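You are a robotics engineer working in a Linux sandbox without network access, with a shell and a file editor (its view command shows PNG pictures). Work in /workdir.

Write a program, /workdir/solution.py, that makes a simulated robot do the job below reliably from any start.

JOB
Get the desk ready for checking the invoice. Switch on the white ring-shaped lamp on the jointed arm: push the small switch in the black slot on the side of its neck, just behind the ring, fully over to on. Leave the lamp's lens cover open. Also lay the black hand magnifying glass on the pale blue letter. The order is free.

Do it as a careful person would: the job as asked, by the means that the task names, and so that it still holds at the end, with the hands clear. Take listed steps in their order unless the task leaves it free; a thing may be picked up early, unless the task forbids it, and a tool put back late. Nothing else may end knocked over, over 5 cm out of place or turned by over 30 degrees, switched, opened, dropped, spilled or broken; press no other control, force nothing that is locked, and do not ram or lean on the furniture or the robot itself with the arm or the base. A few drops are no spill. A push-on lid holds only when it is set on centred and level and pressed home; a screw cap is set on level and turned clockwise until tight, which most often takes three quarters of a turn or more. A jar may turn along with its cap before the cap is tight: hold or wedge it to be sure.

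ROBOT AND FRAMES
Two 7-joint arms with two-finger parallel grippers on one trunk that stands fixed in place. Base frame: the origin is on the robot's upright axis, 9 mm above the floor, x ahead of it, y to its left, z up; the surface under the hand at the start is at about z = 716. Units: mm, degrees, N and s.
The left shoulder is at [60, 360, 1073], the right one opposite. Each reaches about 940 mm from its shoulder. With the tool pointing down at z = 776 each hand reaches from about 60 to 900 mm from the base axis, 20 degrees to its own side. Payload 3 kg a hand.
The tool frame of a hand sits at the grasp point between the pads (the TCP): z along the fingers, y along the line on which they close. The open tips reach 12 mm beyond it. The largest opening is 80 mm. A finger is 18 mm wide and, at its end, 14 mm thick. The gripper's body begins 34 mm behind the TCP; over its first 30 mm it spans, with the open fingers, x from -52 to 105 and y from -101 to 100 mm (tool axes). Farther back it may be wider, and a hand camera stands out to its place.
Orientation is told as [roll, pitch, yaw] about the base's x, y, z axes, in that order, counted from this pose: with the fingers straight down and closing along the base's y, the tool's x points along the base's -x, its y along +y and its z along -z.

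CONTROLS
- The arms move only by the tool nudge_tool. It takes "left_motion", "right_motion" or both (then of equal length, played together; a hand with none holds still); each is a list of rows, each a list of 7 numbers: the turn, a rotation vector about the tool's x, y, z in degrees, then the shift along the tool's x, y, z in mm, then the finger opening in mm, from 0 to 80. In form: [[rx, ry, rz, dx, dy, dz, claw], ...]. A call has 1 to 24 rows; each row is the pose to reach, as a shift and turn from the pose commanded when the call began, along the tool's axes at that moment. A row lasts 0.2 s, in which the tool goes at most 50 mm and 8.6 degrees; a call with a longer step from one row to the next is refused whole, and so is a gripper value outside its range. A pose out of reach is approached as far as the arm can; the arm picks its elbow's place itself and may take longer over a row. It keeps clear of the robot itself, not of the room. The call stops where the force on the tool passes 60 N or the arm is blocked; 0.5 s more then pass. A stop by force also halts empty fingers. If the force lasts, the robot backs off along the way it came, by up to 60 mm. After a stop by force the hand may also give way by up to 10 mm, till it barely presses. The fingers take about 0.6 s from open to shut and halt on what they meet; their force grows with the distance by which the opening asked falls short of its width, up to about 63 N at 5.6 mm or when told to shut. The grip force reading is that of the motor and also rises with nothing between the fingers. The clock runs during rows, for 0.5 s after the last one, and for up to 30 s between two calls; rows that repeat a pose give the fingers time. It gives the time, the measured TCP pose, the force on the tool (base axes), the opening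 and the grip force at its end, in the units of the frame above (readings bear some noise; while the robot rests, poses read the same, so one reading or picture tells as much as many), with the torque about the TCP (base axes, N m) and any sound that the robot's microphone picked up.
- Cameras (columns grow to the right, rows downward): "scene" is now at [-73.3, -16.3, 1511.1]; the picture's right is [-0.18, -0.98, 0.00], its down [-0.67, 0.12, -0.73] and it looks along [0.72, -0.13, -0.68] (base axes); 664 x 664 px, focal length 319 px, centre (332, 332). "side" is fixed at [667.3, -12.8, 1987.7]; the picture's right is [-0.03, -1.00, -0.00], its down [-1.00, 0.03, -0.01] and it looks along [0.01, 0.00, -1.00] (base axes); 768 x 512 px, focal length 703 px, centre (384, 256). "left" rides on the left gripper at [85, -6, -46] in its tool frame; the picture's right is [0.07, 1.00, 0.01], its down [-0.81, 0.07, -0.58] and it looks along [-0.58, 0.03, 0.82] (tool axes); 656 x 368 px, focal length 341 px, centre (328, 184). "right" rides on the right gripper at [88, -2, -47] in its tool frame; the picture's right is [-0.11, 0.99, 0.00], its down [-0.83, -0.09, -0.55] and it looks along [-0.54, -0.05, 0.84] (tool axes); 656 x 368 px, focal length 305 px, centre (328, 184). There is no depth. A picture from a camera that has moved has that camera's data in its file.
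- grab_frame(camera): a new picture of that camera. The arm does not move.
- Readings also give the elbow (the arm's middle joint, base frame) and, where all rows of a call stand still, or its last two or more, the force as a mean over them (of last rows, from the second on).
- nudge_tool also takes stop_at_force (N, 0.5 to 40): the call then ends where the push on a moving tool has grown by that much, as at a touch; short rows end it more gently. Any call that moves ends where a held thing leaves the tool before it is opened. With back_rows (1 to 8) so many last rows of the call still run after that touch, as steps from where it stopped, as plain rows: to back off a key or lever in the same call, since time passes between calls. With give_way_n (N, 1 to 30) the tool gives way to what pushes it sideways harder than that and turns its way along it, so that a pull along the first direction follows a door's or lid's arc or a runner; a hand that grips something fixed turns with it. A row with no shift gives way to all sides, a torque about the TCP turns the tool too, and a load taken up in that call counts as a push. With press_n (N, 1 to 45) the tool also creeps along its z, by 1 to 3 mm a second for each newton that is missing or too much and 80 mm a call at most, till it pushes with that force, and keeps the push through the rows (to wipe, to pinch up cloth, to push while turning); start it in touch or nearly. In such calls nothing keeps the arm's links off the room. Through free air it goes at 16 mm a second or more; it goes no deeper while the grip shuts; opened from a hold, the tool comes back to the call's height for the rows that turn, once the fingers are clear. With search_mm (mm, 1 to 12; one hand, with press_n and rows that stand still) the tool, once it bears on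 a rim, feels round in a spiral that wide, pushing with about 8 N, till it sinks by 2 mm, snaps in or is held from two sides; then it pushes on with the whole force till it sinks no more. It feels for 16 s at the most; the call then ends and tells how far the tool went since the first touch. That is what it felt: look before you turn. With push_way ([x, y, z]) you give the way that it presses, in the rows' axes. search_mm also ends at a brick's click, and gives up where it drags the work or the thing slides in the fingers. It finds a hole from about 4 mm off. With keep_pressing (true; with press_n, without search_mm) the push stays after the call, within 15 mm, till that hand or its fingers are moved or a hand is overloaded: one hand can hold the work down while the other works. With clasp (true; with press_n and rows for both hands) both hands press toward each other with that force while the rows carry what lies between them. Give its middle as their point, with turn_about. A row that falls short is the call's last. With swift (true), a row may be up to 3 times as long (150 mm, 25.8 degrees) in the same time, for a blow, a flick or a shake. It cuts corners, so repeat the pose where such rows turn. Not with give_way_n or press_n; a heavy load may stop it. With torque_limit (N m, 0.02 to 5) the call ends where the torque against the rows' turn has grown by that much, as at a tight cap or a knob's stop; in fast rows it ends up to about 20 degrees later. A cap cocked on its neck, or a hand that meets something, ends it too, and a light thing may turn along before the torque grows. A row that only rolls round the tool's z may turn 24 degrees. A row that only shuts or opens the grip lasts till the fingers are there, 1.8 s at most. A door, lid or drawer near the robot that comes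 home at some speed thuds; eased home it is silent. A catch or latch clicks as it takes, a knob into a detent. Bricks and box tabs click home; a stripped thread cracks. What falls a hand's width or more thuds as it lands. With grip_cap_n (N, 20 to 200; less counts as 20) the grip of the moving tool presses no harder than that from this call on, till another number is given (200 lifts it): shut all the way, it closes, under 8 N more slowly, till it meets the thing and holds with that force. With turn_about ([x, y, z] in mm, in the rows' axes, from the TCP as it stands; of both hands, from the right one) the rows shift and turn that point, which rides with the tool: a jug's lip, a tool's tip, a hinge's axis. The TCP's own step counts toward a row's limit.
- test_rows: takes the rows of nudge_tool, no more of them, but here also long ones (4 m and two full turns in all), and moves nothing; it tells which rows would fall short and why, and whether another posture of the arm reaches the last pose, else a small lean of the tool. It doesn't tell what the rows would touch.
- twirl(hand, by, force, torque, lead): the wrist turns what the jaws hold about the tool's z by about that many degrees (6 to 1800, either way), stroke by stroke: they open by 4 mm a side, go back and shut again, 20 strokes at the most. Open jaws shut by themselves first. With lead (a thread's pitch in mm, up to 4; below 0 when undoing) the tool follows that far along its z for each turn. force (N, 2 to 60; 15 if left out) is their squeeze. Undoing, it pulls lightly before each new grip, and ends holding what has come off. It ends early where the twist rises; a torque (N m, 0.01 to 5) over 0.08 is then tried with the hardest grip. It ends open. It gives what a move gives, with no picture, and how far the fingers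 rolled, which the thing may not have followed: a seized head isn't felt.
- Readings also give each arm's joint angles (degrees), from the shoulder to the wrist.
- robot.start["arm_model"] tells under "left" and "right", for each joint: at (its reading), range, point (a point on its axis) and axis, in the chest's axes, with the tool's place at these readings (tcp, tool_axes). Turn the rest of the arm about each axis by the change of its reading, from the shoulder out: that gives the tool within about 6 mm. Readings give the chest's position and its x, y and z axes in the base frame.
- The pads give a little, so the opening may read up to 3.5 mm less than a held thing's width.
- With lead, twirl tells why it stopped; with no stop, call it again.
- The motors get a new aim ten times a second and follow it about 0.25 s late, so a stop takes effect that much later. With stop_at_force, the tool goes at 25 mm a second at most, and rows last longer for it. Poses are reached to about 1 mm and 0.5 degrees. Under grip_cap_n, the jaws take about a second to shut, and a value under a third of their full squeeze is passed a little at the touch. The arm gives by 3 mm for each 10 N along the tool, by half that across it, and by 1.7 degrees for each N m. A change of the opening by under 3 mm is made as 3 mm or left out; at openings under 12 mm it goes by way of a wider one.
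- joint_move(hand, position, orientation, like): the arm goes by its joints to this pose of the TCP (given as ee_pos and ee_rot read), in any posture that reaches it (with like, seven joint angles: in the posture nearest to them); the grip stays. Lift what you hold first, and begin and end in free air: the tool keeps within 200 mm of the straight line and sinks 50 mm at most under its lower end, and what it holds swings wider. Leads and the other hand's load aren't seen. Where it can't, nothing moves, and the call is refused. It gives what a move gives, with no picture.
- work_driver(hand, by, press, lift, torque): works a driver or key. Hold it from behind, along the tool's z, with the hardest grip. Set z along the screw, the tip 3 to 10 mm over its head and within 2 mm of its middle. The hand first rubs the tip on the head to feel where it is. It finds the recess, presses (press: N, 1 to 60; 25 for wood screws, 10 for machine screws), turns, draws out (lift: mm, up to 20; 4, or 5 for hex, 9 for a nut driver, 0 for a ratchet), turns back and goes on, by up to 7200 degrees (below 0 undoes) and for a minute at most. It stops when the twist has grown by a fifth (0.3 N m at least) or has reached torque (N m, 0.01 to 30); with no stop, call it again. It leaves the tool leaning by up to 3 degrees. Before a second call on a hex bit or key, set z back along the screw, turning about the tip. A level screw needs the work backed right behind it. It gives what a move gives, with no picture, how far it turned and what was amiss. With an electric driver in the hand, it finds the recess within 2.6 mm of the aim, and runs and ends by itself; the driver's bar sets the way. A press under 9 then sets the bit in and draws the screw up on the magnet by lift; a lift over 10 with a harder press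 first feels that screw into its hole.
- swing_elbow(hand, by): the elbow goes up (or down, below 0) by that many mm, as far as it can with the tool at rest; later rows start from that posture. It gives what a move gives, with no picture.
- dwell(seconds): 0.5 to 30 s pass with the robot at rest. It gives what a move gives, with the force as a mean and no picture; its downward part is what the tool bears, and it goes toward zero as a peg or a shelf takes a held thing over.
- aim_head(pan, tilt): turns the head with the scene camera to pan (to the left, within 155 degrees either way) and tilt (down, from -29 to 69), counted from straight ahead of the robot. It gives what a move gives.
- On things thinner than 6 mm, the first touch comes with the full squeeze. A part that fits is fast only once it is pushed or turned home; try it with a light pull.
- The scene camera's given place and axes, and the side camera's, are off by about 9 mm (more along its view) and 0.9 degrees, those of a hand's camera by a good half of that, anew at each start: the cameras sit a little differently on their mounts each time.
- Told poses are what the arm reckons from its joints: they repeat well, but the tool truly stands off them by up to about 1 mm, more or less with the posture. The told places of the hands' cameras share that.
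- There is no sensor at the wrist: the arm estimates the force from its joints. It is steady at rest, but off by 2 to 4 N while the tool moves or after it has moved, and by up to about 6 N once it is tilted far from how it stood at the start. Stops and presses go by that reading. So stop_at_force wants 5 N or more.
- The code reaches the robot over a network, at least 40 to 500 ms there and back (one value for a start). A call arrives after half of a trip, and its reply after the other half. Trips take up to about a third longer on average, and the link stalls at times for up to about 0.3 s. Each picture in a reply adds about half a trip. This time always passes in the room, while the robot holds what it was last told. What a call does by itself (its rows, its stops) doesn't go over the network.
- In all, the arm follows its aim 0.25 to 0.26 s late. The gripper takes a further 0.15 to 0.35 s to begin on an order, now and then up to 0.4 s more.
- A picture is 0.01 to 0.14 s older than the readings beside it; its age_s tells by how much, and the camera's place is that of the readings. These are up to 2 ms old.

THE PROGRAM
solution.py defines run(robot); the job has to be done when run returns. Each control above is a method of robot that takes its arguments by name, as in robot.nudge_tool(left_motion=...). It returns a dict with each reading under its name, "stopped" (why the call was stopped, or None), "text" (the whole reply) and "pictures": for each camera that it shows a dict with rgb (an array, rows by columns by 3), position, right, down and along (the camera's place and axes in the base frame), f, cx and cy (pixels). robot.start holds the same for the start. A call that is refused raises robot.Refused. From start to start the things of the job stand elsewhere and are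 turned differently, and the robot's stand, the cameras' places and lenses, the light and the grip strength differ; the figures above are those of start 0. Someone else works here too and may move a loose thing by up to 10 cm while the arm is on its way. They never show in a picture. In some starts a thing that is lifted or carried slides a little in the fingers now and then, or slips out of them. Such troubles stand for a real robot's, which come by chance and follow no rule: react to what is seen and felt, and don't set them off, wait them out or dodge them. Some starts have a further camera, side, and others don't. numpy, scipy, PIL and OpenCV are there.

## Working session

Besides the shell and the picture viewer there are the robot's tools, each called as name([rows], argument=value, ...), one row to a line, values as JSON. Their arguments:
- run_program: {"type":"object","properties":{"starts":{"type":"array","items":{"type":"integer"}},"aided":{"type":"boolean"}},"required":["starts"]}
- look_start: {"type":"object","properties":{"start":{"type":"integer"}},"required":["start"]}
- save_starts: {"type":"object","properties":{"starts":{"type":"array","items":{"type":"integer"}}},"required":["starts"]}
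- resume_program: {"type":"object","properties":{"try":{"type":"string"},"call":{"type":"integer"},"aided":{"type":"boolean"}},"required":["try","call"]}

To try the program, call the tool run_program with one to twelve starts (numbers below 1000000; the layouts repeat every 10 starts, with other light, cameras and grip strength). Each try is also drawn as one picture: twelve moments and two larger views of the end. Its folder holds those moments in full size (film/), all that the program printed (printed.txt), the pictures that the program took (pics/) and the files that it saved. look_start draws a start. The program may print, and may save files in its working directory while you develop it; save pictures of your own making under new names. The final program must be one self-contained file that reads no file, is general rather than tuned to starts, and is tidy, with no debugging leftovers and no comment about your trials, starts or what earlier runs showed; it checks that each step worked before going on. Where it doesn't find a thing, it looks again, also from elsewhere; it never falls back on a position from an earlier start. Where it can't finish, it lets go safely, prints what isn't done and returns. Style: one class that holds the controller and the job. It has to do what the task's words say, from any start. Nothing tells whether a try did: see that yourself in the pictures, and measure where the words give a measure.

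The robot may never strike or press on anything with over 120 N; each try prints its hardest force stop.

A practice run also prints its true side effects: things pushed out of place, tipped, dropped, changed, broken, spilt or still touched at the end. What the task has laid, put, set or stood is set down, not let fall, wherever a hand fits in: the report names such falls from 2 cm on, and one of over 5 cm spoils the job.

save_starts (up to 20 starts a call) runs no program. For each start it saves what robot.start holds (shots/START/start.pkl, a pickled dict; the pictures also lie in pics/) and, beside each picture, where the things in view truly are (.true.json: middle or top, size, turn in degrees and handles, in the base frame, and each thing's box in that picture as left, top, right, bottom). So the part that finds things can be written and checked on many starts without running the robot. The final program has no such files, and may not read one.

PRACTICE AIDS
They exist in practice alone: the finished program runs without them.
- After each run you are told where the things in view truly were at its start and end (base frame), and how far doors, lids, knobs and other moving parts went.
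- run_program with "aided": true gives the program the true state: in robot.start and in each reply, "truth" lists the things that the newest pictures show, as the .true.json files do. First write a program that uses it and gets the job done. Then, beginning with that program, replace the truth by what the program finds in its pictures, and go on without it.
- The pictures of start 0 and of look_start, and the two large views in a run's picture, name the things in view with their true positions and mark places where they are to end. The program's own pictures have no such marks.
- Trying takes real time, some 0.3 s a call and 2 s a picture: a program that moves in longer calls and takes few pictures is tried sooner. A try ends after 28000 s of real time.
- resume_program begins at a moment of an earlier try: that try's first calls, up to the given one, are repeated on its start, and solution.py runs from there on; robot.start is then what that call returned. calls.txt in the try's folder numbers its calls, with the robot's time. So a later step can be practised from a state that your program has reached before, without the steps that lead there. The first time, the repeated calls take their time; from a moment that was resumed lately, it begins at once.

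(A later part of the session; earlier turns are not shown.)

```bash
cd /workdir && cat build.sh && wc -l vis.py desk.py job.py ex6.py dbg.py && cat job.py
```

```text
cd /workdir; if [ "$1" = final ]; then cat vis.py desk.py job.py > solution.py; else cat vis.py desk.py job.py dbg.py > solution.py; fi; python -c "import solution" && python -m pyflakes solution.py 2>/dev/null
  361 vis.py
  229 desk.py
  578 job.py
   27 ex6.py
   36 dbg.py
 1231 total


def tool_down(place, yaw):
    """A tool pose (axes, place) with the fingers straight down."""
    return Rotation.from_euler("z", yaw, degrees=True).as_matrix() @ TOOL_DOWN, np.array(place, float)


def at_height(station, z):
    """The pose with the fingers down at a station (place, yaw) of the desk."""
    place, yaw = station
    return tool_down(np.r_[place[:2], z], yaw)


def row_between(start, goal):
    """The turn and shift that lead from one tool pose to another, in the first one's axes."""
    turn = Rotation.from_matrix(start[0].T @ goal[0]).as_rotvec(degrees=True)
    return np.r_[turn, (goal[1] - start[1]) @ start[0]]


def part_way(start, goal, share):
    row = row_between(start, goal) * share
    return start[0] @ Rotation.from_rotvec(row[:3], degrees=True).as_matrix(), start[1] + start[0] @ row[3:]


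def crowding(room, points, margin):
    """By how much the tightest of each set of points lacks this margin to other things."""
    return np.maximum(margin - room(points), 0).max(-1)


class DeskJob:
    """Drives the robot through the job. A step that can't be done raises RuntimeError."""

    def __init__(self, robot):
        self.robot = robot
        self.state = dict(robot.start)
        self.opening = {hand: 80.0 for hand in HANDS}
        self.mount_error = {hand: np.zeros(6) for hand in HANDS}
        self.shoulder, self.wrist_middle, self.camera = {}, {}, {}
        self.desk_z, self.desk_measured = ROUGH_DESK_Z, False
        self.ahead = self.on_desk(650 * heading(robot.start["head pan, tilt"][0]))
        self.lamp = None
        self.glass_place = self.ahead       # where to look for the magnifier first
        self.holding, self.grip_z = None, None
        for hand in HANDS:
            arm = robot.start["arm_model"][hand]
            self.shoulder[hand] = np.add(self.state["chest position"], arm["point"][0])
            self.wrist_middle[hand] = -np.mean(arm["range"][6]) * np.dot(arm["axis"][6], arm["tool_axes"][2])
            view, (axes, place) = make_view(robot.start["pictures"][hand]), self.pose(hand)
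            self.camera[hand] = (axes.T @ view.axes, (view.eye - place) @ axes)

    def run(self):
        steps = (("taking the hands out of the view", self.stand_clear),
                 ("switching on the lamp with its cover left open", self.switch_on_lamp),
                 ("taking the hands clear of the lamp", self.stand_clear),
                 ("laying the magnifying glass on the blue letter", self.lay_glass),
                 ("taking the hands clear of the desk", self.stand_clear))
        for name, step in steps:
            try:
                step()
            except (RuntimeError, self.robot.Refused) as trouble:
                print(f"Not done: {name} ({trouble}).")

    # ------------------------------------------------------------ moving

    def pose(self, hand):
        turn = Rotation.from_euler("xyz", self.state[f"{hand}_ee_rot"], degrees=True)
        return turn.as_matrix() @ TOOL_DOWN, np.array(self.state[f"{hand}_ee_pos"], float)

    def motion(self, hand, rows):
        return {f"{hand}_motion": [[*map(float, row), self.opening[hand]] for row in rows]}

    def nudge(self, hand, row, step=40.0, settle=0, **options):
        """Turn and shift the tool by row, in even steps, and rest there for settle rows."""
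        count = max(np.linalg.norm(row[:3]) / 7.5, np.linalg.norm(row[3:]) / step, 1)
        count = min(int(np.ceil(count)), 24 - settle)
        rows = [row * min(k / count, 1) for k in range(1, count + settle + 1)]
        reply = self.robot.nudge_tool(**self.motion(hand, rows), **options)
        self.state.update(reply)
        return reply

    def shift(self, hand, by, **options):
        """Shift the tool's commanded place by a vector of the base frame."""
        return self.nudge(hand, np.r_[0, 0, 0, by @ self.pose(hand)[0]], **options)

    def move(self, hand, goal, **options):
        """Go straight to a pose. Tells whether the tool got there."""
        reply = self.nudge(hand, row_between(self.pose(hand), goal), **options)
        rest = row_between(self.pose(hand), goal)
        return not reply["stopped"] and np.linalg.norm(rest[:3]) < 4 and np.linalg.norm(rest[3:]) < 10

    def set_fingers(self, hand, opening, **options):
        """Open or shut the fingers and wait until they are there or stand still."""
        self.opening[hand] = float(opening)
        width = np.inf
        for _ in range(4):
            before, width = width, self.nudge(hand, np.zeros(6), **options)[f"{hand}_width"]
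            if abs(width - opening) < 3 or abs(width - before) < 0.5:
                break

    def reaches(self, hand, route):
        rows = [row_between(self.pose(hand), goal) for goal in route]
        try:
            return f"{hand} hand would fall short" not in self.robot.test_rows(**self.motion(hand, rows))
        except self.robot.Refused:
            return False

    def gap_to_lamp(self, hand, pose):
        """The least distance of hand, wrist and forearm from the lamp at this tool pose."""
        if self.lamp is None:
            return np.inf
        balls = HAND_BALLS[:, :3] @ pose[0].T + pose[1]
        forearm = balls[-1] + np.outer([80, 160, 240], unit(self.shoulder[hand] + 250 * UP - balls[-1]))
        distances = np.linalg.norm(np.vstack([balls, forearm])[:, None] - lamp_hull(self.lamp), axis=2)
        return (distances.min(1) - np.r_[HAND_BALLS[:, 3], 70, 70, 70]).min()

    def can_follow(self, hand, route):
        """Whether the arm reaches these poses in turn, keeping clear of the lamp."""
        poses = [self.pose(hand), *route]
        margin = min(15.0, self.gap_to_lamp(hand, poses[0]) - 3)
        return all(self.gap_to_lamp(hand, part_way(start, goal, share)) > margin
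                   for start, goal in zip(poses, route) for share in np.linspace(0.1, 1, 10)) \
            and self.reaches(hand, route)

    def bearing(self, hand, place):
        return angle_of(place - self.shoulder[hand])

    def wrist_turn(self, hand, place, yaw):
        """How far the last joint is turned when the tool points down at place with this yaw."""
        return self.wrist_middle[hand] + wrap(yaw - self.bearing(hand, place) - self.wrist_middle[hand])

    def half_turned(self, hand, goal):
        """The pose half way to goal with the fingers down, the last joint going the way it can."""
        ends = (self.pose(hand), goal)
        middle = (ends[0][1] + goal[1]) / 2
        turns = [self.wrist_turn(hand, place, angle_of(axes[:, 1]) - 90) for axes, place in ends]
        return tool_down(middle, self.bearing(hand, middle) + np.mean(turns))

    def travel(self, hand, goal, settle=0):
        """Go to a pose through free air, by a detour if need be. Tells whether the tool got there."""
        start, (axes, middle) = self.pose(hand), self.half_turned(hand, goal)
        drawn_in = self.shoulder[hand] + 360 * heading(self.bearing(hand, middle))
        drawn_in[2] = max(start[1][2], goal[1][2])
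        routes = [[(axes, middle), goal], [(axes, drawn_in), goal]]
        if np.linalg.norm(row_between(start, goal)[:3]) < 120:
            routes.insert(0, [goal])
        for route in routes:
            if self.can_follow(hand, route):
                return all(self.move(hand, pose, settle=settle if pose is goal else 0) for pose in route)
        return False

    def lower_to_touch(self, hand, lowest, expected):
        """Lower the tool until it touches. Gives the TCP's height there, or None without a touch.

        A stop above the expected height counts only if it comes again at the same place.
        """
        touch = np.inf
        for _ in range(4):
            reply = self.shift(hand, (lowest - self.pose(hand)[1][2]) * UP, step=2.5, stop_at_force=6)
            if not reply["stopped"]:
                return None
            before, touch = touch, self.pose(hand)[1][2]
            if touch < expected or before - touch < 2:
                break
            self.shift(hand, 4 * UP)
        return touch

    def set_down(self, hand):
        """Lower what the hand holds until it rests. Tells whether it lies no higher than on a letter."""
        highest = self.grip_z + LETTER_TOP + 14
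        touch = self.lower_to_touch(hand, self.grip_z - 12, self.grip_z + LETTER_TOP + 4)
        self.shift(hand, 1.0 * UP)
        return touch is None or touch < highest or not self.grips_handle(hand)

    def let_go(self, hand):
        """Open the fingers where they are and draw them out upward."""
        self.set_fingers(hand, GRASP_OPENING - 4)
        self.holding = None
        self.shift(hand, 120 * UP, step=25)

    def stand_clear(self):
        """Set down what is held and park both hands high beside the trunk."""
        if self.holding:
            self.set_down(self.holding)
            self.let_go(self.holding)
        for hand, side in zip(HANDS, (25.0, -25.0)):
            axes, place = self.pose(hand)
            if place[2] < self.desk_z + 110 or self.gap_to_lamp(hand, (axes, place)) < 5:
                self.shift(hand, -100 * axes[:, 2], step=25)
            parked = tool_down(self.shoulder[hand] + 380 * heading(side) + 220 * UP, side)
            if np.linalg.norm(place - parked[1]) > 15 and not self.travel(hand, parked):
                print(f"The {hand} hand did not get to its parking place.")

    # ------------------------------------------------------------ looking

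    def look(self, camera):
        picture = self.robot.grab_frame(camera=camera)["pictures"][camera]
        if camera not in HANDS:
            return make_view(picture)
        return make_view(picture, self.pose(camera), self.state[f"{camera}_width"], self.mount_error[camera])

    def calibrate_camera(self, hand):
        """Learn from the fingers how a hand's camera sits on its bracket."""
        views = []
        for opening in (20, 50, 80):
            self.set_fingers(hand, opening, settle=2)
            views.append(self.look(hand))
        self.mount_error[hand][:3] = camera_shift(views)

    def overviews(self):
        """Pictures of the head's camera: as it stands, and then turned about."""
        yield self.look("scene")
        pan = self.robot.start["head pan, tilt"][0]
        for turn in (35, -35, 0):
            self.state.update(self.robot.aim_head(pan=float(np.clip(pan + turn, -150, 150)), tilt=42.0))
            yield self.look("scene")

    def look_down(self, hand, target, height, yaws):
        """A hand's picture of a place on the desk, with the first of the yaws that works, or None."""
        camera_axes, camera_place = self.camera[hand]
        self.opening[hand] = 80.0
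        for drawn_back in (0, 70):
            for yaw in yaws:
                axes, _ = tool_down(target, yaw)
                sight = axes @ camera_axes[:, 2]
                eye = self.on_desk(target) + sight * height / sight[2]
                place = eye - axes @ camera_place - drawn_back * heading(self.bearing(hand, target))
                if self.travel(hand, (axes, place), settle=1):
                    return self.look(hand)
        return None

    def look_from_both_sides(self, hand, target):
        """Two pictures side by side with the hand turned alike, as far as it gets there."""
        yaw = self.bearing(hand, target)
        views = [self.look_down(hand, target + side * heading(yaw + 90), 250, [yaw]) for side in (-65, 65)]
        return [view for view in views if view]

    def survey(self, hand, near, height):
        """Wide pictures of the desk with their middles: first of one place, then all round the hand."""
        around = self.shoulder[hand] + 560 * heading(self.bearing(hand, near) + np.array([0.0, -35, 35, -70, 70]))
        for target, target_height in zip([near, *around], [height] + [480] * len(around)):
            view = self.look_down(hand, target, target_height, self.bearing(hand, target) + np.array([0, -25, 25]))
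            if view:
                yield view, target

    # ------------------------------------------------------------ the lamp

    def switch_on_lamp(self):
        self.lamp = self.search_lamp()
        hand = self.hand_for_lamp()
        for depth in (0.0, 2.0, -1.5, 3.5):
            if self.measure_lamp(hand) == "on":
                break
            self.push_switch(hand, depth)
            if self.check_lamp(hand):
                break
        else:
            raise RuntimeError("the switch did not stay at on")
        print("The lamp is switched on.")

    def search_lamp(self):
        def views():
            yield from self.overviews()
            for hand in HANDS:
                yaw = self.bearing(hand, self.ahead)
                axes, place = tool_down(self.shoulder[hand] + 330 * heading(yaw) + 260 * UP, yaw)
                raised = axes @ Rotation.from_euler("y", -20, degrees=True).as_matrix()
                if self.travel(hand, (raised, place), settle=1):
                    yield self.look(hand)

        for view in views():
            lamp, match = find_lamp(view)
            if match > 0.6:
                return lamp
        raise RuntimeError("the lamp was not found")

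    def push_pose(self, along, out):
        """The fingers pointing square at the neck's side, with their narrow face toward the ring."""
        way, side, _ = lamp_axes(self.lamp)
        return np.column_stack([-way, np.cross(side, way), -side]), on_lamp(self.lamp, [along, out, 0])

    def lamp_view_pose(self, hand, stance, toward_robot=0.0):
        way, distance, aim, top = stance
        knob, axes = self.lamp[:3], lamp_axes(self.lamp)
        eye = knob + distance * unit(unit(way) @ axes + toward_robot * unit(self.shoulder[hand] - knob))
        sight = unit(knob + aim * axes[0] - eye)
        right = unit(np.cross(sight, top @ axes))
        camera_axes, camera_place = self.camera[hand]
        tool = np.column_stack([right, np.cross(sight, right), sight]) @ camera_axes.T
        return Rotation.from_matrix(tool).as_matrix(), eye - tool @ camera_place

    def hand_for_lamp(self):
        wrist = on_lamp(self.lamp, 200 * OUT)
        hands = sorted(HANDS, key=lambda hand: np.linalg.norm(wrist - self.shoulder[hand]))
        for hand in hands:
            route = [self.lamp_view_pose(hand, WHOLE_HEAD), self.push_pose(-30, 70)]
            if self.gap_to_lamp(hand, route[1]) > 10 and self.reaches(hand, route + [self.push_pose(10, TIP)]):
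                return hand
        return hands[0]

    def look_at_lamp(self, hand, stance):
        """A hand's picture of the lamp from about this stance, or None."""
        self.opening[hand] = 80.0
        for toward_robot in (0.0, 0.2, 0.45):
            if self.travel(hand, self.lamp_view_pose(hand, stance, toward_robot), settle=2):
                return self.look(hand)
        return None

    def measure_lamp(self, hand):
        """Find the lamp's exact pose from several sides. Tells whether it is 'on' or 'off'."""
        for _ in range(2):
            whole = self.look_at_lamp(hand, WHOLE_HEAD)
            if not whole:
                raise RuntimeError("no hand can get a look at the switch")
            lamp, match = settle_lamp(self.lamp, [whole], [edge_field(whole, 3.0)], [18, 18, 18, 3, 2], 4000)
            if match > 0.35:
                self.lamp = lamp
                close = [self.look_at_lamp(hand, stance) for stance in (*SWITCH_VIEWS, SQUARE_TO_SLOT)]
                views = [whole] + [view for view in close if view]
                fit = refine_lamp(lamp, views)
                behind, _ = bare_slot(remounted(views[-1], fit.error), fit.lamp)
                if fit.slot > 0.75 or behind > SWITCH_TRAVEL - 1:
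                    self.lamp = fit.lamp
                    self.mount_error[hand] += fit.error
                    return "on" if behind > SWITCH_TRAVEL - 1 else "off"
            self.stand_clear()
            self.lamp = self.search_lamp()
        raise RuntimeError("the switch was not found")

    def push_switch(self, hand, depth):
        """Push the knob toward the ring with the side of the shut fingers, until it has clicked over.

        The lamp's arm gives before a stiff switch does, so the stroke may be longer than the slot.
        """
        way, side, _ = lamp_axes(self.lamp)
        behind, out = -27.0, SLOT_FACE + TIP + 2.7 - depth
        self.opening[hand] = 0.0
        if not self.move(hand, self.push_pose(behind, 60), step=25):
            raise RuntimeError("the switch is out of reach")
        self.set_fingers(hand, 0.0)
        self.move(hand, self.push_pose(behind, out + 12), step=15, settle=1)
        if not self.move(hand, self.push_pose(behind, out), step=3, settle=1, stop_at_force=8):
            self.shift(hand, 2 * side)
        at_rest = np.array(self.state[f"{hand}_ft_force"])
        stroke, hardest = 0.0, 0.0
        for step in [12.0] + [3.0] * 14:
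            reply = self.shift(hand, step * way, step=3)
            resistance = (at_rest - reply[f"{hand}_ft_force"]) @ way
            stroke, hardest = stroke + step, max(hardest, resistance)
            if "click" in str(reply.get("heard")):
                self.shift(hand, 2 * way, step=2)
                break
            if reply["stopped"] or resistance > 48 or (stroke > 40 and resistance < max(3, hardest / 2)):
                break
        self.shift(hand, -10 * way, step=5)
        self.shift(hand, 60 * side, step=20)

    def check_lamp(self, hand):
        """Look whether the knob is at the slot's far end, and that the cover still stands open."""
        views = [self.look_at_lamp(hand, stance) for stance in (SQUARE_TO_SLOT, WHOLE_HEAD)]
        views = [view for view in views if view]
        if not views:
            return False
        fields = [edge_field(view, 2.5) for view in views]
        self.lamp, _ = settle_lamp(self.lamp, views, fields, [5, 5, 12, 1, 1.5], 2000)
        if bare_slot(views[0], self.lamp)[0] < SWITCH_TRAVEL - 1:
            return False
        if cover_angle(views, self.lamp) < 80:
            raise RuntimeError("the lamp is on, but its cover is not seen to be open")
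        return True

    # ------------------------------------------------------------ the magnifying glass

    def lay_glass(self):
        letter_place = self.rough_letter_place()
        hand = self.nearest_hand(letter_place, self.glass_place)
        if not self.mount_error[hand].any():
            self.calibrate_camera(hand)
        letter, glass, views = self.find_letter(hand, letter_place)
        for tries_left in range(5, -1, -1):
            if glass and (np.abs(on_sheet(letter, glass.middle)) < (42, 32)).all():
                print("The magnifying glass lies on the blue letter.")
                return
            if tries_left:
                self.bring_glass(hand, letter, views)
                letter, glass, views = self.review_letter(hand, letter)
        raise RuntimeError("it did not come to lie there")

    def nearest_hand(self, *places):
        return min(HANDS, key=lambda hand: level_distance(np.array(places), self.shoulder[hand]).max())

    def within_reach(self, place):
        return level_distance(place, self.shoulder[self.nearest_hand(place)]) < 860

    def on_desk(self, place):
        return np.r_[place[:2], self.desk_z]

    def glass_in(self, views, middle, half):
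        """The best sight of the magnifier in these views, or None. A sure one is kept in mind."""
        found = [find_glass(view, self.on_desk(middle), half) for view in views]
        glass = max((glass for glass in found if glass and self.within_reach(glass.middle)),
                    key=lambda glass: glass.match, default=None)
        if glass and glass.match > SURE_GLASS_MATCH:
            self.glass_place = glass.middle
        return glass

    def things_in(self, views, middle, half):
        """The likely letters in these views, and the magnifier or None."""
        glass = self.glass_in(views, middle, half + 120)
        sheets = [sheet for view in views
                  for sheet in find_sheets(view, self.on_desk(middle) + LETTER_TOP * UP, half, glass)
                  if sheet.match > LIKELY_SHEET_MATCH and self.within_reach(sheet.middle)]
        return best_apart(sheets), glass

    def rough_letter_place(self):
        """Where to begin looking for the letter, from the head's camera."""
        for view in self.overviews():
            sheets, _ = self.things_in([view], self.ahead, 480)
            if sheets:
                return bluest(sheets, [view]).middle
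        return self.ahead

    def find_letter(self, hand, near):
        """The bluest letter, the magnifier if it was seen with it, and the views that showed them."""
        letters, views, glass = [], [], None
        for wide, middle in self.survey(hand, near, 390):
            sheets, _ = self.things_in([wide], middle, 340)
            if not sheets:
                continue
            place = bluest(sheets, [wide]).middle
            pair = self.look_from_both_sides(hand, place)
            height = surface_height(*pair, place) if len(pair) == 2 and not self.desk_measured else None
            if height is not None:
                self.desk_z, self.desk_measured = height - LETTER_TOP, True
            sheets, glass = self.things_in([wide, *pair], place, 340)
            letters = best_apart(letters + [sheet for sheet in sheets if sheet.match > SURE_SHEET_MATCH])
            views += [wide, *pair]
            if len(letters) > 1:
                break
        if not letters:
            raise RuntimeError("the blue letter was not found")
        return bluest(letters, views), glass, views

    def review_letter(self, hand, letter):
        """As find_letter, for a letter that is known and can't have gone far."""
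        views = self.look_from_both_sides(hand, letter.middle)
        sheets, glass = self.things_in(views, letter.middle, 240)
        sheets = [sheet for sheet in sheets if level_distance(sheet.middle, letter.middle) < 120]
        return (bluest(sheets, views), glass, views) if sheets else self.find_letter(hand, letter.middle)

    def measure_glass(self, hand):
        """The magnifier, seen last along its handle, and the views that showed it."""
        for wide, middle in self.survey(hand, self.glass_place, 320):
            rough = self.glass_in([wide], middle, 440)
            if not rough:
                continue
            bearing = self.bearing(hand, rough.middle)
            swing = wrap(2 * (angle_of(rough.way) - bearing)) / 2
            for height in (240, 380):
                close = self.look_down(hand, rough.middle, height, bearing + swing * np.array([1, 0.5, 0]))
                glass = self.glass_in([close], rough.middle, 260) if close else None
                if glass:
                    return glass, [wide, close]
        raise RuntimeError("the magnifying glass was not found")

    def bring_glass(self, hand, letter, letter_views):
        """Pick the magnifier up and take it to the letter."""
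        previous = None
        for _ in range(4):
            glass, views = self.measure_glass(hand)
            unmoved = previous is not None and level_distance(glass.ring, previous.ring) < 6
            plan = self.plan_transfer(hand, glass, letter, views + letter_views)
            if self.pick_up(hand, glass, plan, check_by_eye=not unmoved):
                self.carry(hand, plan)
                return
            previous = glass
        raise RuntimeError("the magnifying glass could not be picked up")

    def plan_transfer(self, hand, glass, letter, views):
        """Choose the grasp, the lie on the letter and the way there, clear of what stands about.

        Gives the three stations as (place, yaw), and the height to carry at.
        """
        between = self.on_desk((glass.middle + letter.middle) / 2)
        low = room_on_desk(views, between, glass, (15, 30, 45, 60))
        high = room_on_desk(views, between, glass, (50, 65))
        grasp = glass.middle + GRASP_OFFSET * glass.way
        ring = (glass.ring - grasp) @ glass.way
        outline = np.vstack([44 * heading(np.arange(0.0, 360, 30))[:, :2] + [ring, 0],
                             grid(np.linspace(-20, glass.length / 2 - GRASP_OFFSET, 4), [-11, 11])])
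        held = np.vstack([outline, grid([-12, 12], [-48, 48])])
        body = np.vstack([grid([-32, 0, 32], np.linspace(-100, 100, 7)), grid([-105, -70], [-22, 22])])

        lies = grid(np.arange(0, 360, 6), [0, 180], np.arange(-24, 25, 8), np.arange(-18, 19, 6))
        angles, flips, offsets = lies[:, 0], lies[:, 1], lies[:, 2:]
        places = laid_out(offsets, letter.middle, angle_of(letter.way)) + GRASP_OFFSET * heading(angles)
        grasp_turns = self.wrist_turn(hand, grasp, angle_of(glass.way) + flips)
        place_turns = self.wrist_turn(hand, places, angles + flips)
        grasp_yaws = self.bearing(hand, grasp) + grasp_turns
        place_yaws = self.bearing(hand, places) + place_turns
        overhang = np.abs(on_sheet(letter, laid_out(outline, places, angles))) - np.divide(LETTER_SIZE, 2)
        cost = (np.linalg.norm(offsets, axis=1) * 0.8 + np.maximum(overhang.max(2), 0).mean(1)
                + 2 * crowding(low, laid_out(held, places, angles), 18)
                + 2 * crowding(high, laid_out(body, places, place_yaws), 12)
                + np.minimum(crowding(high, laid_out(body, grasp, grasp_yaws), 12), 20)
                + np.maximum(level_distance(places, self.shoulder[hand]) - 765, 0)
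                + 0.01 * np.abs(place_yaws - grasp_yaws))
        for turns in (grasp_turns, place_turns):
            cost += 0.25 * np.maximum(np.abs(turns) - 90, 0) + 1e3 * (np.abs(turns - self.wrist_middle[hand]) > 140)

        for _ in range(20):
            best = cost.argmin()
            first, last = (grasp, grasp_yaws[best]), (places[best], place_yaws[best])
            via, lift = self.plan_carry(first, last, held * np.cos(np.radians(flips[best])), low)
            route = [at_height(station, self.desk_z + height) for station, height in
                     ((first, 120), (first, TIP), (via, TIP + lift), (last, TIP + lift), (last, TIP))]
            if self.can_follow(hand, [self.half_turned(hand, route[0]), *route]):
                return SimpleNamespace(first=first, via=via, last=last, lift=lift)
            cost += 15 * ((np.abs(wrap(angles - angles[best])) < 15) & (flips == flips[best]))
            cost += 15 * (level_distance(places, places[best]) < 10)
        raise RuntimeError("the arm can't take it to the letter")

    @staticmethod
    def plan_carry(first, last, held, room):
        """A station on the way that leads the held shape round other things, and the lift it needs."""
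        choices = grid(np.arange(-120, 121, 20), [0.2, 0.5, 0.8])
        aside = np.cross(UP, unit(last[0] - first[0]))
        vias = (first[0] + last[0]) / 2 + choices[:, :1] * aside
        yaws = first[1] + choices[:, 1] * (last[1] - first[1])
        tightness = np.array([crowding(room, laid_out(held, vias + share * (place - vias),
                                                      yaws + share * (yaw - yaws)), 25)
                              for place, yaw in (first, last) for share in np.linspace(0, 0.9, 10)])
        too_far = np.maximum(np.abs(yaws - first[1]), np.abs(yaws - last[1])) > 150
        best = (tightness.max(0) + tightness.mean(0) + 0.05 * np.abs(choices[:, 0])
                + 3 * np.abs(choices[:, 1] - 0.5) + 1e3 * too_far).argmin()
        return (vias[best], yaws[best]), 36.0 if tightness[:, best].max() < 22 else 46.0

    def grips_handle(self, hand):
        return 8 < self.state[f"{hand}_width"] < 34

    def pick_up(self, hand, glass, plan, check_by_eye):
        """Feel for the desk on both sides of the handle and grip it. Backs off if it is not there."""
        def still_there():
            return not check_by_eye or glass_in_place(self.look(hand), glass)

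        self.opening[hand] = GRASP_OPENING
        if not self.travel(hand, at_height(plan.first, self.desk_z + 120)):
            return False
        if self.move(hand, at_height(plan.first, self.desk_z + 60), step=20, settle=1) and still_there():
            touch = self.lower_to_touch(hand, self.desk_z + TIP - 30, self.desk_z + TIP + 3)
            if touch is not None:
                self.shift(hand, 2.5 * UP)
                if (touch < self.desk_z + TIP + 12 or not check_by_eye) and still_there():
                    self.set_fingers(hand, 0.0, grip_cap_n=40)
                    if self.grips_handle(hand):
                        self.holding, self.grip_z = hand, touch
                        return True
        self.let_go(hand)
        return False

    def carry(self, hand, plan):
        """Carry the magnifier low over the desk, set it down on the letter and let go.

        If it comes to rest on something higher than the letter, it is taken back instead.
        """
        def follow(*stations):
            return all(self.move(hand, at_height(station, self.grip_z + plan.lift), step=22)
                       and self.grips_handle(hand) for station in stations)

        follow(plan.first, plan.via, plan.last)
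        if self.grips_handle(hand) and not self.set_down(hand):
            follow(plan.last, plan.via, plan.first)
            self.set_down(hand)
        self.glass_place = self.pose(hand)[1]
        self.let_go(hand)


def run(robot):
    DeskJob(robot).run()
```

```bash
cd /workdir && cat ex6.py && cat dbg.py
```

```text
MODE = '@M'
def push_switch(self, hand, depth):
    way, side, front = lamp_axes(self.lamp)
    grip = MODE == 'B'
    behind, out = (-2.0 if grip else -20.0), SLOT_FACE + TIP + 2.7 - depth
    self.opening[hand] = 28.0 if grip else 0.0
    self.move(hand, self.push_pose(behind, 60), step=25)
    self.set_fingers(hand, self.opening[hand])
    self.move(hand, self.push_pose(behind, out + 12), step=15, settle=1)
    self.move(hand, self.push_pose(behind, out), step=3, settle=1, stop_at_force=8)
    at_rest = np.array(self.state[f"{hand}_ft_force"])
    if grip: self.set_fingers(hand, 0.0); self.look(hand)
    d = unit(way - (0.27 if grip else 0.45) * front); o = []
    for k in range(22):
        r = self.shift(hand, 3 * d, step=3)
        f = lamp_axes(self.lamp) @ (at_rest - r[f"{hand}_ft_force"]); q = lamp_axes(self.lamp) @ (self.pose(hand)[1] - self.lamp[:3])
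        o.append(f"{q[0]:.0f}:{f[0]:.0f},{f[2]:.0f}" + ('*' if r.get('heard') else ''))
        if r['stopped'] or f[0] > 42 or q[0] - behind > (38 if grip else 42): break
    print(' '.join(o), r['stopped'], r[f'{hand}_width']); self.look(hand)
    self.shift(hand, -(5 if grip else 12) * d, step=5)
    if grip: self.set_fingers(hand, 30.0)
    self.shift(hand, 60 * side, step=20)
    raise RuntimeError('end')
DeskJob.push_switch = push_switch
DeskJob.lay_glass = lambda self: None


def run(robot):
    import pickle
    log, lines = [], []
    def short(x):
        if isinstance(x, np.ndarray): return str(np.round(x, 1).tolist()) if x.size < 8 else 'A'
        if isinstance(x, SimpleNamespace): return 'V' if hasattr(x, 'rgb') else '{' + ' '.join(f'{k}={short(v)}' for k, v in vars(x).items()) + '}'
        if isinstance(x, (tuple, list)): return '(' + ','.join(map(short, x)) + ')'
        if isinstance(x, (float, np.floating)): return f'{x:.2f}'
        return str(x)
    class Proxy:
        start, Refused = robot.start, robot.Refused
        def __getattr__(self, name):
            def call(**k):
                if len(lines) > 2500: raise SystemExit('cap')
                o = getattr(robot, name)(**k)
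                h = 'left' if 'left_motion' in k else 'right'
                if name == 'grab_frame':
                    c = k['camera']; p = o['pictures'][c]
                    log.append(dict(cam=c, tag=len(log), pic=dict(p, rgb=cv2.imencode('.png', p['rgb'])[1]), err=np.copy(job.mount_error.get(c, 0)), state={a: b for a, b in job.state.items() if a != 'pictures'}))
                    lines.append(f'  grab {c} #{len(log) - 1}')
                elif name == 'test_rows': lines.append('  test ' + o['text'][:200])
                else: lines.append(f"  {name} {o['t']} {h} {o[h + '_ee_pos']} {o[h + '_ee_rot']} F{o[h + '_ft_force']} w{o[h + '_width']} q{np.round(o[h + '_joint angles']).astype(int).tolist()} {o.get('heard') or ''} {(o['stopped'] or '')[:110]}")
                return o
            return call
    def traced(f, name):
        def g(*a, **k):
            r = f(*a, **k); lines.append(f'{name} -> {short(r)}'); return r
        return g
    for n in 'find_lamp refine_lamp bare_slot cover_angle surface_height find_glass find_sheets glass_in_place camera_shift bluest'.split(): globals()[n] = traced(globals()[n], n)
    for n in 'hand_for_lamp measure_lamp push_switch check_lamp rough_letter_place find_letter review_letter measure_glass plan_transfer pick_up lower_to_touch'.split(): setattr(DeskJob, n, traced(getattr(DeskJob, n), n))
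    job = DeskJob(Proxy())
    try: job.run()
    finally:
        pickle.dump(log, open('log.pkl', 'wb')); open('trace.txt', 'w').write('\n'.join(lines))
```

```bash
cd /workdir && cat vis.py
```

```text
"""Switch on the ring lamp and lay the hand magnifier on the pale blue letter.

Units are mm, degrees and N. Places are in the base frame unless said otherwise.
"""
from types import SimpleNamespace

import cv2
import numpy as np
from scipy import ndimage
from scipy.optimize import least_squares
from scipy.spatial.transform import Rotation

HANDS = ("left", "right")
UP = np.array([0.0, 0.0, 1.0])
TOOL_DOWN = np.diag([-1.0, 1.0, -1.0])
TIP = 12.0                  # the finger tips reach this far beyond the TCP
ROUGH_DESK_Z = 720.0        # only the middle of the searches; the height is measured

# The lamp head is measured from its switch knob at "off": along the slot toward
# the ring, out of the neck's side, and out of the ring's front.
ALONG, OUT, FRONT = np.eye(3)
RING_MIDDLE = np.array([139.7, -31.4, 0.0])
KNUCKLE_FACE = np.array([-43.7, -17.4, 56.8])
COVER_HINGE = np.array([73.8, -31.4, 26.1])
COVER_OPEN = 103.0
SLOT_FACE = -3.2
SWITCH_TRAVEL = 14.0

LETTER_SIZE = (162.0, 114.0)
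LETTER_TOP = 5.0
LIKELY_SHEET_MATCH = 0.7
SURE_SHEET_MATCH = 0.92
LEAST_GLASS_MATCH = 0.7
SURE_GLASS_MATCH = 0.8
GLASS_MID_HEIGHT = 9.0
GRASP_OFFSET = 30.0         # from the magnifier's middle toward the end of its handle
GRASP_OPENING = 54.0

# Where the hand's camera looks at the switch from, in the lamp head's axes: the way to the
# camera, its distance, how far along the slot it aims, and where the top of the picture points.
WHOLE_HEAD = ([-0.24, 0.60, 0.74], 360, 40, [0.45, 0, 0.89])
SWITCH_VIEWS = (([0.11, 0.80, 0.56], 215, 10, [0, 0, 1]),
                ([-0.47, 0.80, 0.30], 200, 10, [-0.89, 0, 0.45]))
SQUARE_TO_SLOT = ([0.0, 0.88, 0.47], 190, 7, [-0.89, 0, 0.45])

# Balls (x, y, z, radius) in the tool's axes that enclose fingers, gripper, camera and wrist.
HAND_BALLS = np.array([[0, -45, -5, 22], [0, 45, -5, 22], [0, -65, -74, 44], [0, 0, -74, 44],
                       [0, 65, -74, 44], [85, 0, -55, 30], [0, 0, -155, 75], [0, 0, -230, 75]], float)


# ---------------------------------------------------------------- geometry

def unit(vector):
    vector = np.asarray(vector, float)
    return vector / np.maximum(np.linalg.norm(vector, axis=-1, keepdims=True), 1e-9)


def heading(angle):
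    """The level unit vector at this angle from the x axis."""
    angle = np.radians(angle)
    return np.stack([np.cos(angle), np.sin(angle), np.zeros_like(angle)], -1)


def angle_of(vector):
    return np.degrees(np.arctan2(vector[..., 1], vector[..., 0]))


def wrap(angle):
    return (angle + 180.0) % 360.0 - 180.0


def level_distance(a, b):
    return np.linalg.norm((a - b)[..., :2], axis=-1)


def grid(*ranges):
    """Every combination of the given values, one to a row."""
    return np.stack(np.meshgrid(*ranges, indexing="ij"), -1).reshape(-1, len(ranges)).astype(float)


def line(start, end, count):
    """Points along a straight edge, each with its tangent."""
    points = np.linspace(start, end, count)
    return np.stack([points, np.broadcast_to(unit(points[-1] - points[0]), points.shape)], 1)


def arc(middle, first, second, radius, span, count):
    """Points along a round edge, each with its tangent."""
    t = np.radians(np.linspace(*span, count))[:, None]
    return np.stack([middle + radius * (np.cos(t) * first + np.sin(t) * second),
                     np.cos(t) * second - np.sin(t) * first], 1)


# ---------------------------------------------------------------- pictures

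def make_view(picture, tool=None, opening=None, mount_error=np.zeros(6)):
    """A picture with its camera. In a hand's picture the fingers are masked out."""
    rgb = np.asarray(picture["rgb"], np.float32)
    view = SimpleNamespace(
        rgb=rgb, eye=np.array(picture["position"], float), f=picture["f"],
        axes=np.column_stack([picture["right"], picture["down"], picture["along"]]),
        centre=np.array([picture["cx"], picture["cy"]]) - 0.5,
        tool=tool, opening=opening, valid=np.ones(rgb.shape[:2], np.float32))
    if tool is not None:
        view = remounted(view, mount_error)
        for side in (-1, 1):
            finger = np.vstack([grid([-14, 14], [-5, 19], [16, -4]), grid([-16, 16], [0, 36], [-30])])
            finger[:, 1] = side * (finger[:, 1] + opening / 2)
            corners = project(view, finger @ tool[0].T + tool[1]).astype(np.int32)
            cv2.fillConvexPoly(view.valid, cv2.convexHull(corners), 0.0)
    return view


def remounted(view, error):
    """The view with its camera shifted by error[:3] and turned by error[3:], in its own axes."""
    turn = Rotation.from_rotvec(error[3:], degrees=True).as_matrix()
    return SimpleNamespace(**{**vars(view), "eye": view.eye + view.axes @ error[:3],
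                              "axes": view.axes @ turn})


def project(view, points):
    local = (points - view.eye) @ view.axes
    return local[..., :2] / np.maximum(local[..., 2:], 1.0) * view.f + view.centre


def sample(image, pixels):
    """The image's values at any array of pixel places; zero outside it."""
    flat = np.clip(pixels.reshape(-1, 2), -9.0, 9999.0).astype(np.float32)
    padded = np.pad(flat, ((0, -len(flat) % 1024), (0, 0))).reshape(-1, 1024, 2)
    values = cv2.remap(image, padded, None, cv2.INTER_LINEAR).reshape(-1, *image.shape[2:])
    return values[:len(flat)].reshape(*pixels.shape[:-1], *image.shape[2:])


def blur(image, sigma):
    return cv2.GaussianBlur(image, (0, 0), sigma)


def gradients(image):
    return cv2.Sobel(image, -1, 1, 0, scale=0.125), cv2.Sobel(image, -1, 0, 1, scale=0.125)


def edge_field(view, spread):
    """Per pixel: the edge's doubled direction, and how plain and grey the surface is."""
    gx, gy = gradients(blur(view.rgb, 0.8))
    xx, yy, xy = (gx * gx).mean(2), (gy * gy).mean(2), (gx * gy).mean(2)
    energy = xx + yy + 12.0
    colour = blur(view.rgb, 1.0) + 8.0
    tint = np.ptp(colour, axis=2) / colour.max(2)
    plain = 12.0 / energy * np.clip((0.4 - tint) / 0.15, 0, 1) * np.clip(colour.max(2) / 45 - 1, 0, 1)
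    return blur(np.dstack([(xx - yy) / energy, 2 * xy / energy, plain]) * view.valid[..., None], spread)


def nearest_edges(image, pixels, tangents, reach):
    """For each model point the best picture edge across it: place, normal and strength."""
    normals = unit(tangents)[:, ::-1] * [1, -1]
    steps = np.arange(-reach - 1, reach + 1.01, 0.25)
    profile = sample(image, pixels[:, None] + steps[:, None] * normals[:, None])
    rise = np.linalg.norm(profile[:, 8:] - profile[:, :-8], axis=2)
    steps = steps[5:-5]
    peaks = rise[:, 1:-1] * (rise[:, 1:-1] >= np.maximum(rise[:, 2:], rise[:, :-2]))
    best = (peaks / (peaks + 25) * np.exp(-0.5 * (steps / reach) ** 2)).argmax(1)
    inside = ((pixels > reach + 2) & (pixels < np.array(image.shape[1::-1]) - reach - 3)).all(1)
    return pixels + steps[best, None] * normals, normals, peaks[np.arange(len(best)), best] * inside


# ---------------------------------------------------------------- fingers

def camera_shift(views):
    """How far a hand's camera sits off its told place, from where it sees the black pads end.

    The views show the fingers at different openings. Gives no shift if they don't show them.
    """
    greys = [np.log(blur(view.rgb.mean(2), 0.8) + 10) for view in views]
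    seam = grid([9], [-1, 1], np.arange(-3.7, 10.4, 1.0))

    def match(shifts):
        total = 0.0
        for view, grey in zip(views, greys):
            pad, back = (project(view, (seam * [1, view.opening / 2 + y, 1]) @ view.tool[0].T
                                 + view.tool[1] - (shifts @ view.axes.T)[:, None]) for y in (7.7, 9.1))
            contrast = np.clip((sample(grey, back) - sample(grey, pad)) / 0.9, 0, 1) - 0.45
            total += (contrast * (sample(np.ones_like(grey), pad) > 0.99)).sum(1)
        return total / len(views) - 0.5 * ((shifts / [8, 8, 14]) ** 2).sum(1)

    coarse = grid(np.arange(-10, 10.1, 0.5), np.arange(-10, 11), np.arange(-18, 19))
    fine = coarse[match(coarse).argmax()] + grid(*[np.arange(-1, 1.1, 0.25)] * 3)
    matches = match(fine)
    return fine[matches.argmax()] * (matches.max() > 2.0)


# ---------------------------------------------------------------- the lamp

def lamp_axes(lamp):
    """Rows ALONG, OUT, FRONT for lamp poses (x, y, z of the knob, yaw, lean from upright)."""
    ahead, lean = heading(lamp[..., 3]), np.radians(lamp[..., 4:5])
    return np.stack([np.sin(lean) * ahead - np.cos(lean) * UP, np.cross(ahead, UP),
                     np.cos(lean) * ahead + np.sin(lean) * UP], -2)


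def on_lamp(lamp, points):
    origin = lamp[:3] if lamp.ndim == 1 else lamp[:, None, :3]
    return np.asarray(points, float) @ lamp_axes(lamp) + origin


def head_edges():
    """The sharp edges of the ring and of the knuckle that carries it."""
    rims = [(65.6, 19.9, (-70, 160), 30), (99.4, 9.9, (-10, 155), 24),
            (93.9, -18.8, (60, 155), 16), (62.3, -26.0, (-70, -10), 8)]
    return np.concatenate([arc(KNUCKLE_FACE, ALONG, FRONT, 17.6, (0, 345), 24)] + [
        arc(RING_MIDDLE + depth * FRONT, ALONG, OUT, radius, span, count)
        for radius, depth, span, count in rims])


def slot_edges():
    """The border of the half of the slot that lies bare while the lamp is off."""
    return np.concatenate([line([22, SLOT_FACE, -7], [22, SLOT_FACE, 7], 10),
                           line([11, SLOT_FACE, 8.8], [20, SLOT_FACE, 8.8], 8),
                           line([14, SLOT_FACE, -8.8], [20, SLOT_FACE, -8.8], 6)])


def cover_edges(opened, count):
    """The rim of the lens cover, opened by this angle."""
    way = np.cos(np.radians(opened)) * ALONG + np.sin(np.radians(opened)) * FRONT
    return arc(COVER_HINGE + 66 * way, way, OUT, 63, (25, 335), count)


def head_outline():
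    """The head's edges as seen from afar, with its neck and its open cover."""
    return np.concatenate([
        head_edges()[::2],
        arc(RING_MIDDLE + 9.9 * FRONT, ALONG, OUT, 99.4, (-125, 50), 20),
        arc(RING_MIDDLE + 19.9 * FRONT, ALONG, OUT, 65.6, (10, 140), 8),
        cover_edges(COVER_OPEN, 12),
        line([-22, -57, 19], [40, -57, 19], 5), line([-22, -6, -16], [40, -6, -16], 5)])


def edge_match(lamps, edges, view, field):
    """How well these edges of the lamp fall on the picture's edges, for each lamp pose."""
    pixels = project(view, on_lamp(lamps, edges[:, 0]))
    tx, ty = np.moveaxis(unit(project(view, on_lamp(lamps, edges.sum(1))) - pixels), -1, 0)
    found = sample(field, pixels)
    return (found[..., 0] * (ty * ty - tx * tx) - found[..., 1] * 2 * tx * ty).mean(-1)


def head_match(lamps, view, field):
    """How well each of the lamp poses explains the picture."""
    face = arc(RING_MIDDLE + 15 * FRONT, ALONG, OUT, 83, (-100, 170), 16)[:, 0]
    plain = sample(field, project(view, on_lamp(lamps, face)))[..., 2].mean(-1)
    return edge_match(lamps, head_outline(), view, field) + 0.3 * plain


def lamps_from_rings(rings):
    """Lamp poses from poses that give the ring's middle in place of the knob."""
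    lamps = rings.copy()
    lamps[..., :3] -= RING_MIDDLE @ lamp_axes(rings)
    return lamps


def settle_lamp(lamp, views, fields, spread, count):
    """The best lamp pose near this one, by a narrowing random search, and its match."""
    random = np.random.default_rng(0)
    best = np.r_[on_lamp(lamp, RING_MIDDLE), lamp[3:]][None]
    for narrowing in 0.65 ** np.arange(7):
        rings = best[random.integers(len(best), size=count)]
        rings = np.vstack([best, rings + random.normal(size=(count, 5)) * spread * narrowing])
        match = np.mean([head_match(lamps_from_rings(rings), view, field)
                         for view, field in zip(views, fields)], 0)
        best = rings[np.argsort(-match)[:count // 60]]
    return lamps_from_rings(best[0]), match.max()


def find_lamp(view):
    """Search a whole picture for the lamp head. Gives its rough pose and its match."""
    rough, sharp = edge_field(view, 2.0), edge_field(view, 1.0)
    rows, columns = np.nonzero(view.valid[::3, ::3])
    rays = np.c_[(3 * np.c_[columns, rows] - view.centre) / view.f, np.ones(len(rows))] @ view.axes.T
    rays = rays[rays[:, 2] < -0.1]
    places = view.eye + rays * (ROUGH_DESK_Z + 240 - view.eye[2]) / rays[:, 2:]
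    places = places[np.abs(np.linalg.norm(places[:, :2], axis=1) - 800) < 420]
    if not len(places):
        return None, 0.0
    guesses = []
    for turn in range(-30, 76, 15):
        lamps = lamps_from_rings(np.c_[places, angle_of(-places) + turn, np.full(len(places), 27.0)])
        match = head_match(lamps, view, rough)
        guesses.append((match.max(), lamps[match.argmax()]))
    guesses.sort(key=lambda guess: -guess[0])
    return max((settle_lamp(lamp, [view], [sharp], [12, 12, 12, 8, 2], 600) for _, lamp in guesses[:4]),
               key=lambda result: result[1])


def fit_lamp(lamp, error, views):
    """Fit the lamp's pose and the error of the hand camera's mount to the edges in its views.

    Also tells the shares of the slot's border and of the head's edges that lie where they should.
    """
    slot = slot_edges()
    model = np.concatenate([slot, head_edges()])
    images = [blur(view.rgb, 0.8) for view in views]
    start = np.r_[lamp, error]
    doubt = np.array([30, 30, 30, 8, 8, 3, 3, 3, 0.4, 0.4, 0.4])

    def pixels(x, view, ahead=0.0):
        return project(remounted(view, x[5:]), on_lamp(x[:5], model[:, 0] + ahead * model[:, 1]))

    def misses(x, places, normals):
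        return ((np.array([pixels(x, view) for view in views]) - places) * normals).sum(2)

    def residuals(x, places, normals, strengths):
        return np.r_[misses(x, places, normals)[strengths > 7], (x - start) / doubt]

    x = start
    for reach in (9, 6, 4, 3, 2):
        found = [nearest_edges(image, pixels(x, view), pixels(x, view, 0.1) - pixels(x, view), reach)
                 for view, image in zip(views, images)]
        places, normals, strengths = found = tuple(map(np.array, zip(*found)))
        x = least_squares(residuals, x, args=found, loss="cauchy", f_scale=reach / 4, max_nfev=20).x
    hits = (np.abs(misses(x, places, normals)) < 1.0) & (strengths > 12)
    return SimpleNamespace(lamp=x[:5], error=x[5:], slot=hits[:, :len(slot)].mean(), head=hits[:, len(slot):].mean())


def refine_lamp(lamp, views):
    """The best fit of the lamp to a hand's views, begun from several guesses of the camera's place."""
    fields = [edge_field(view, 2.5) for view in views]
    fits = []
    for error in np.vstack([np.zeros(6), 8 * np.eye(3, 6), -8 * np.eye(3, 6)]):
        shifted = [remounted(view, error) for view in views]
        guess = lamp + np.r_[shifted[0].eye - views[0].eye, 0, 0]
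        guess, _ = settle_lamp(guess, shifted, fields, [4, 4, 4, 1.5, 1.5], 300)
        fits.append(fit_lamp(guess, error, views))
    return max(fits, key=lambda fit: fit.slot + 5 * fit.head)


def bare_slot(view, lamp):
    """How much of the black slot lies bare behind the knob and ahead of it, in mm."""
    along = np.arange(-14, 28, 0.25)
    points = grid(along, [SLOT_FACE], [-3, 0, 3])
    profile = sample(view.rgb, project(view, on_lamp(lamp, points))).reshape(len(along), -1).mean(1)
    black, white = np.percentile(profile, [12, 65])
    runs, count = ndimage.label(profile < (black + white) / 2)
    if black > 0.6 * white or not count:
        return 0.0, 0.0
    run = along[runs == 1 + np.bincount(runs)[1:].argmax()]
    return (np.ptp(run), 0.0) if run.mean() < SWITCH_TRAVEL / 2 else (0.0, np.ptp(run))


def cover_angle(views, lamp):
    """How far the lens cover stands open."""
    angles, fields = np.arange(20, 116, 3), [edge_field(view, 2.0) for view in views]
    return max(angles, key=lambda angle: sum(edge_match(lamp, cover_edges(angle, 40), view, field)
                                             for view, field in zip(views, fields)))


def lamp_hull(lamp):
    """Points over the lamp's head, open cover and arm, for keeping clear of them."""
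    cover = cover_edges(COVER_OPEN, 16)[:, 0]
    tab = COVER_HINGE + 152 * unit(cover.mean(0) - COVER_HINGE)
    rims = [arc(RING_MIDDLE + depth * FRONT, ALONG, OUT, 100, (0, 345), 24)[:, 0] for depth in (-20, 15)]
    head = np.vstack([cover, tab, *rims, grid([-30, 10], [-60, 5], [-20, 22]), grid([-60, -30], [-46, -17], [70])])
    arm = on_lamp(lamp, KNUCKLE_FACE) - np.arange(0, 300, 30)[:, None] * (heading(lamp[3]) - 0.12 * UP)
    return np.vstack([on_lamp(lamp, head), arm])
```

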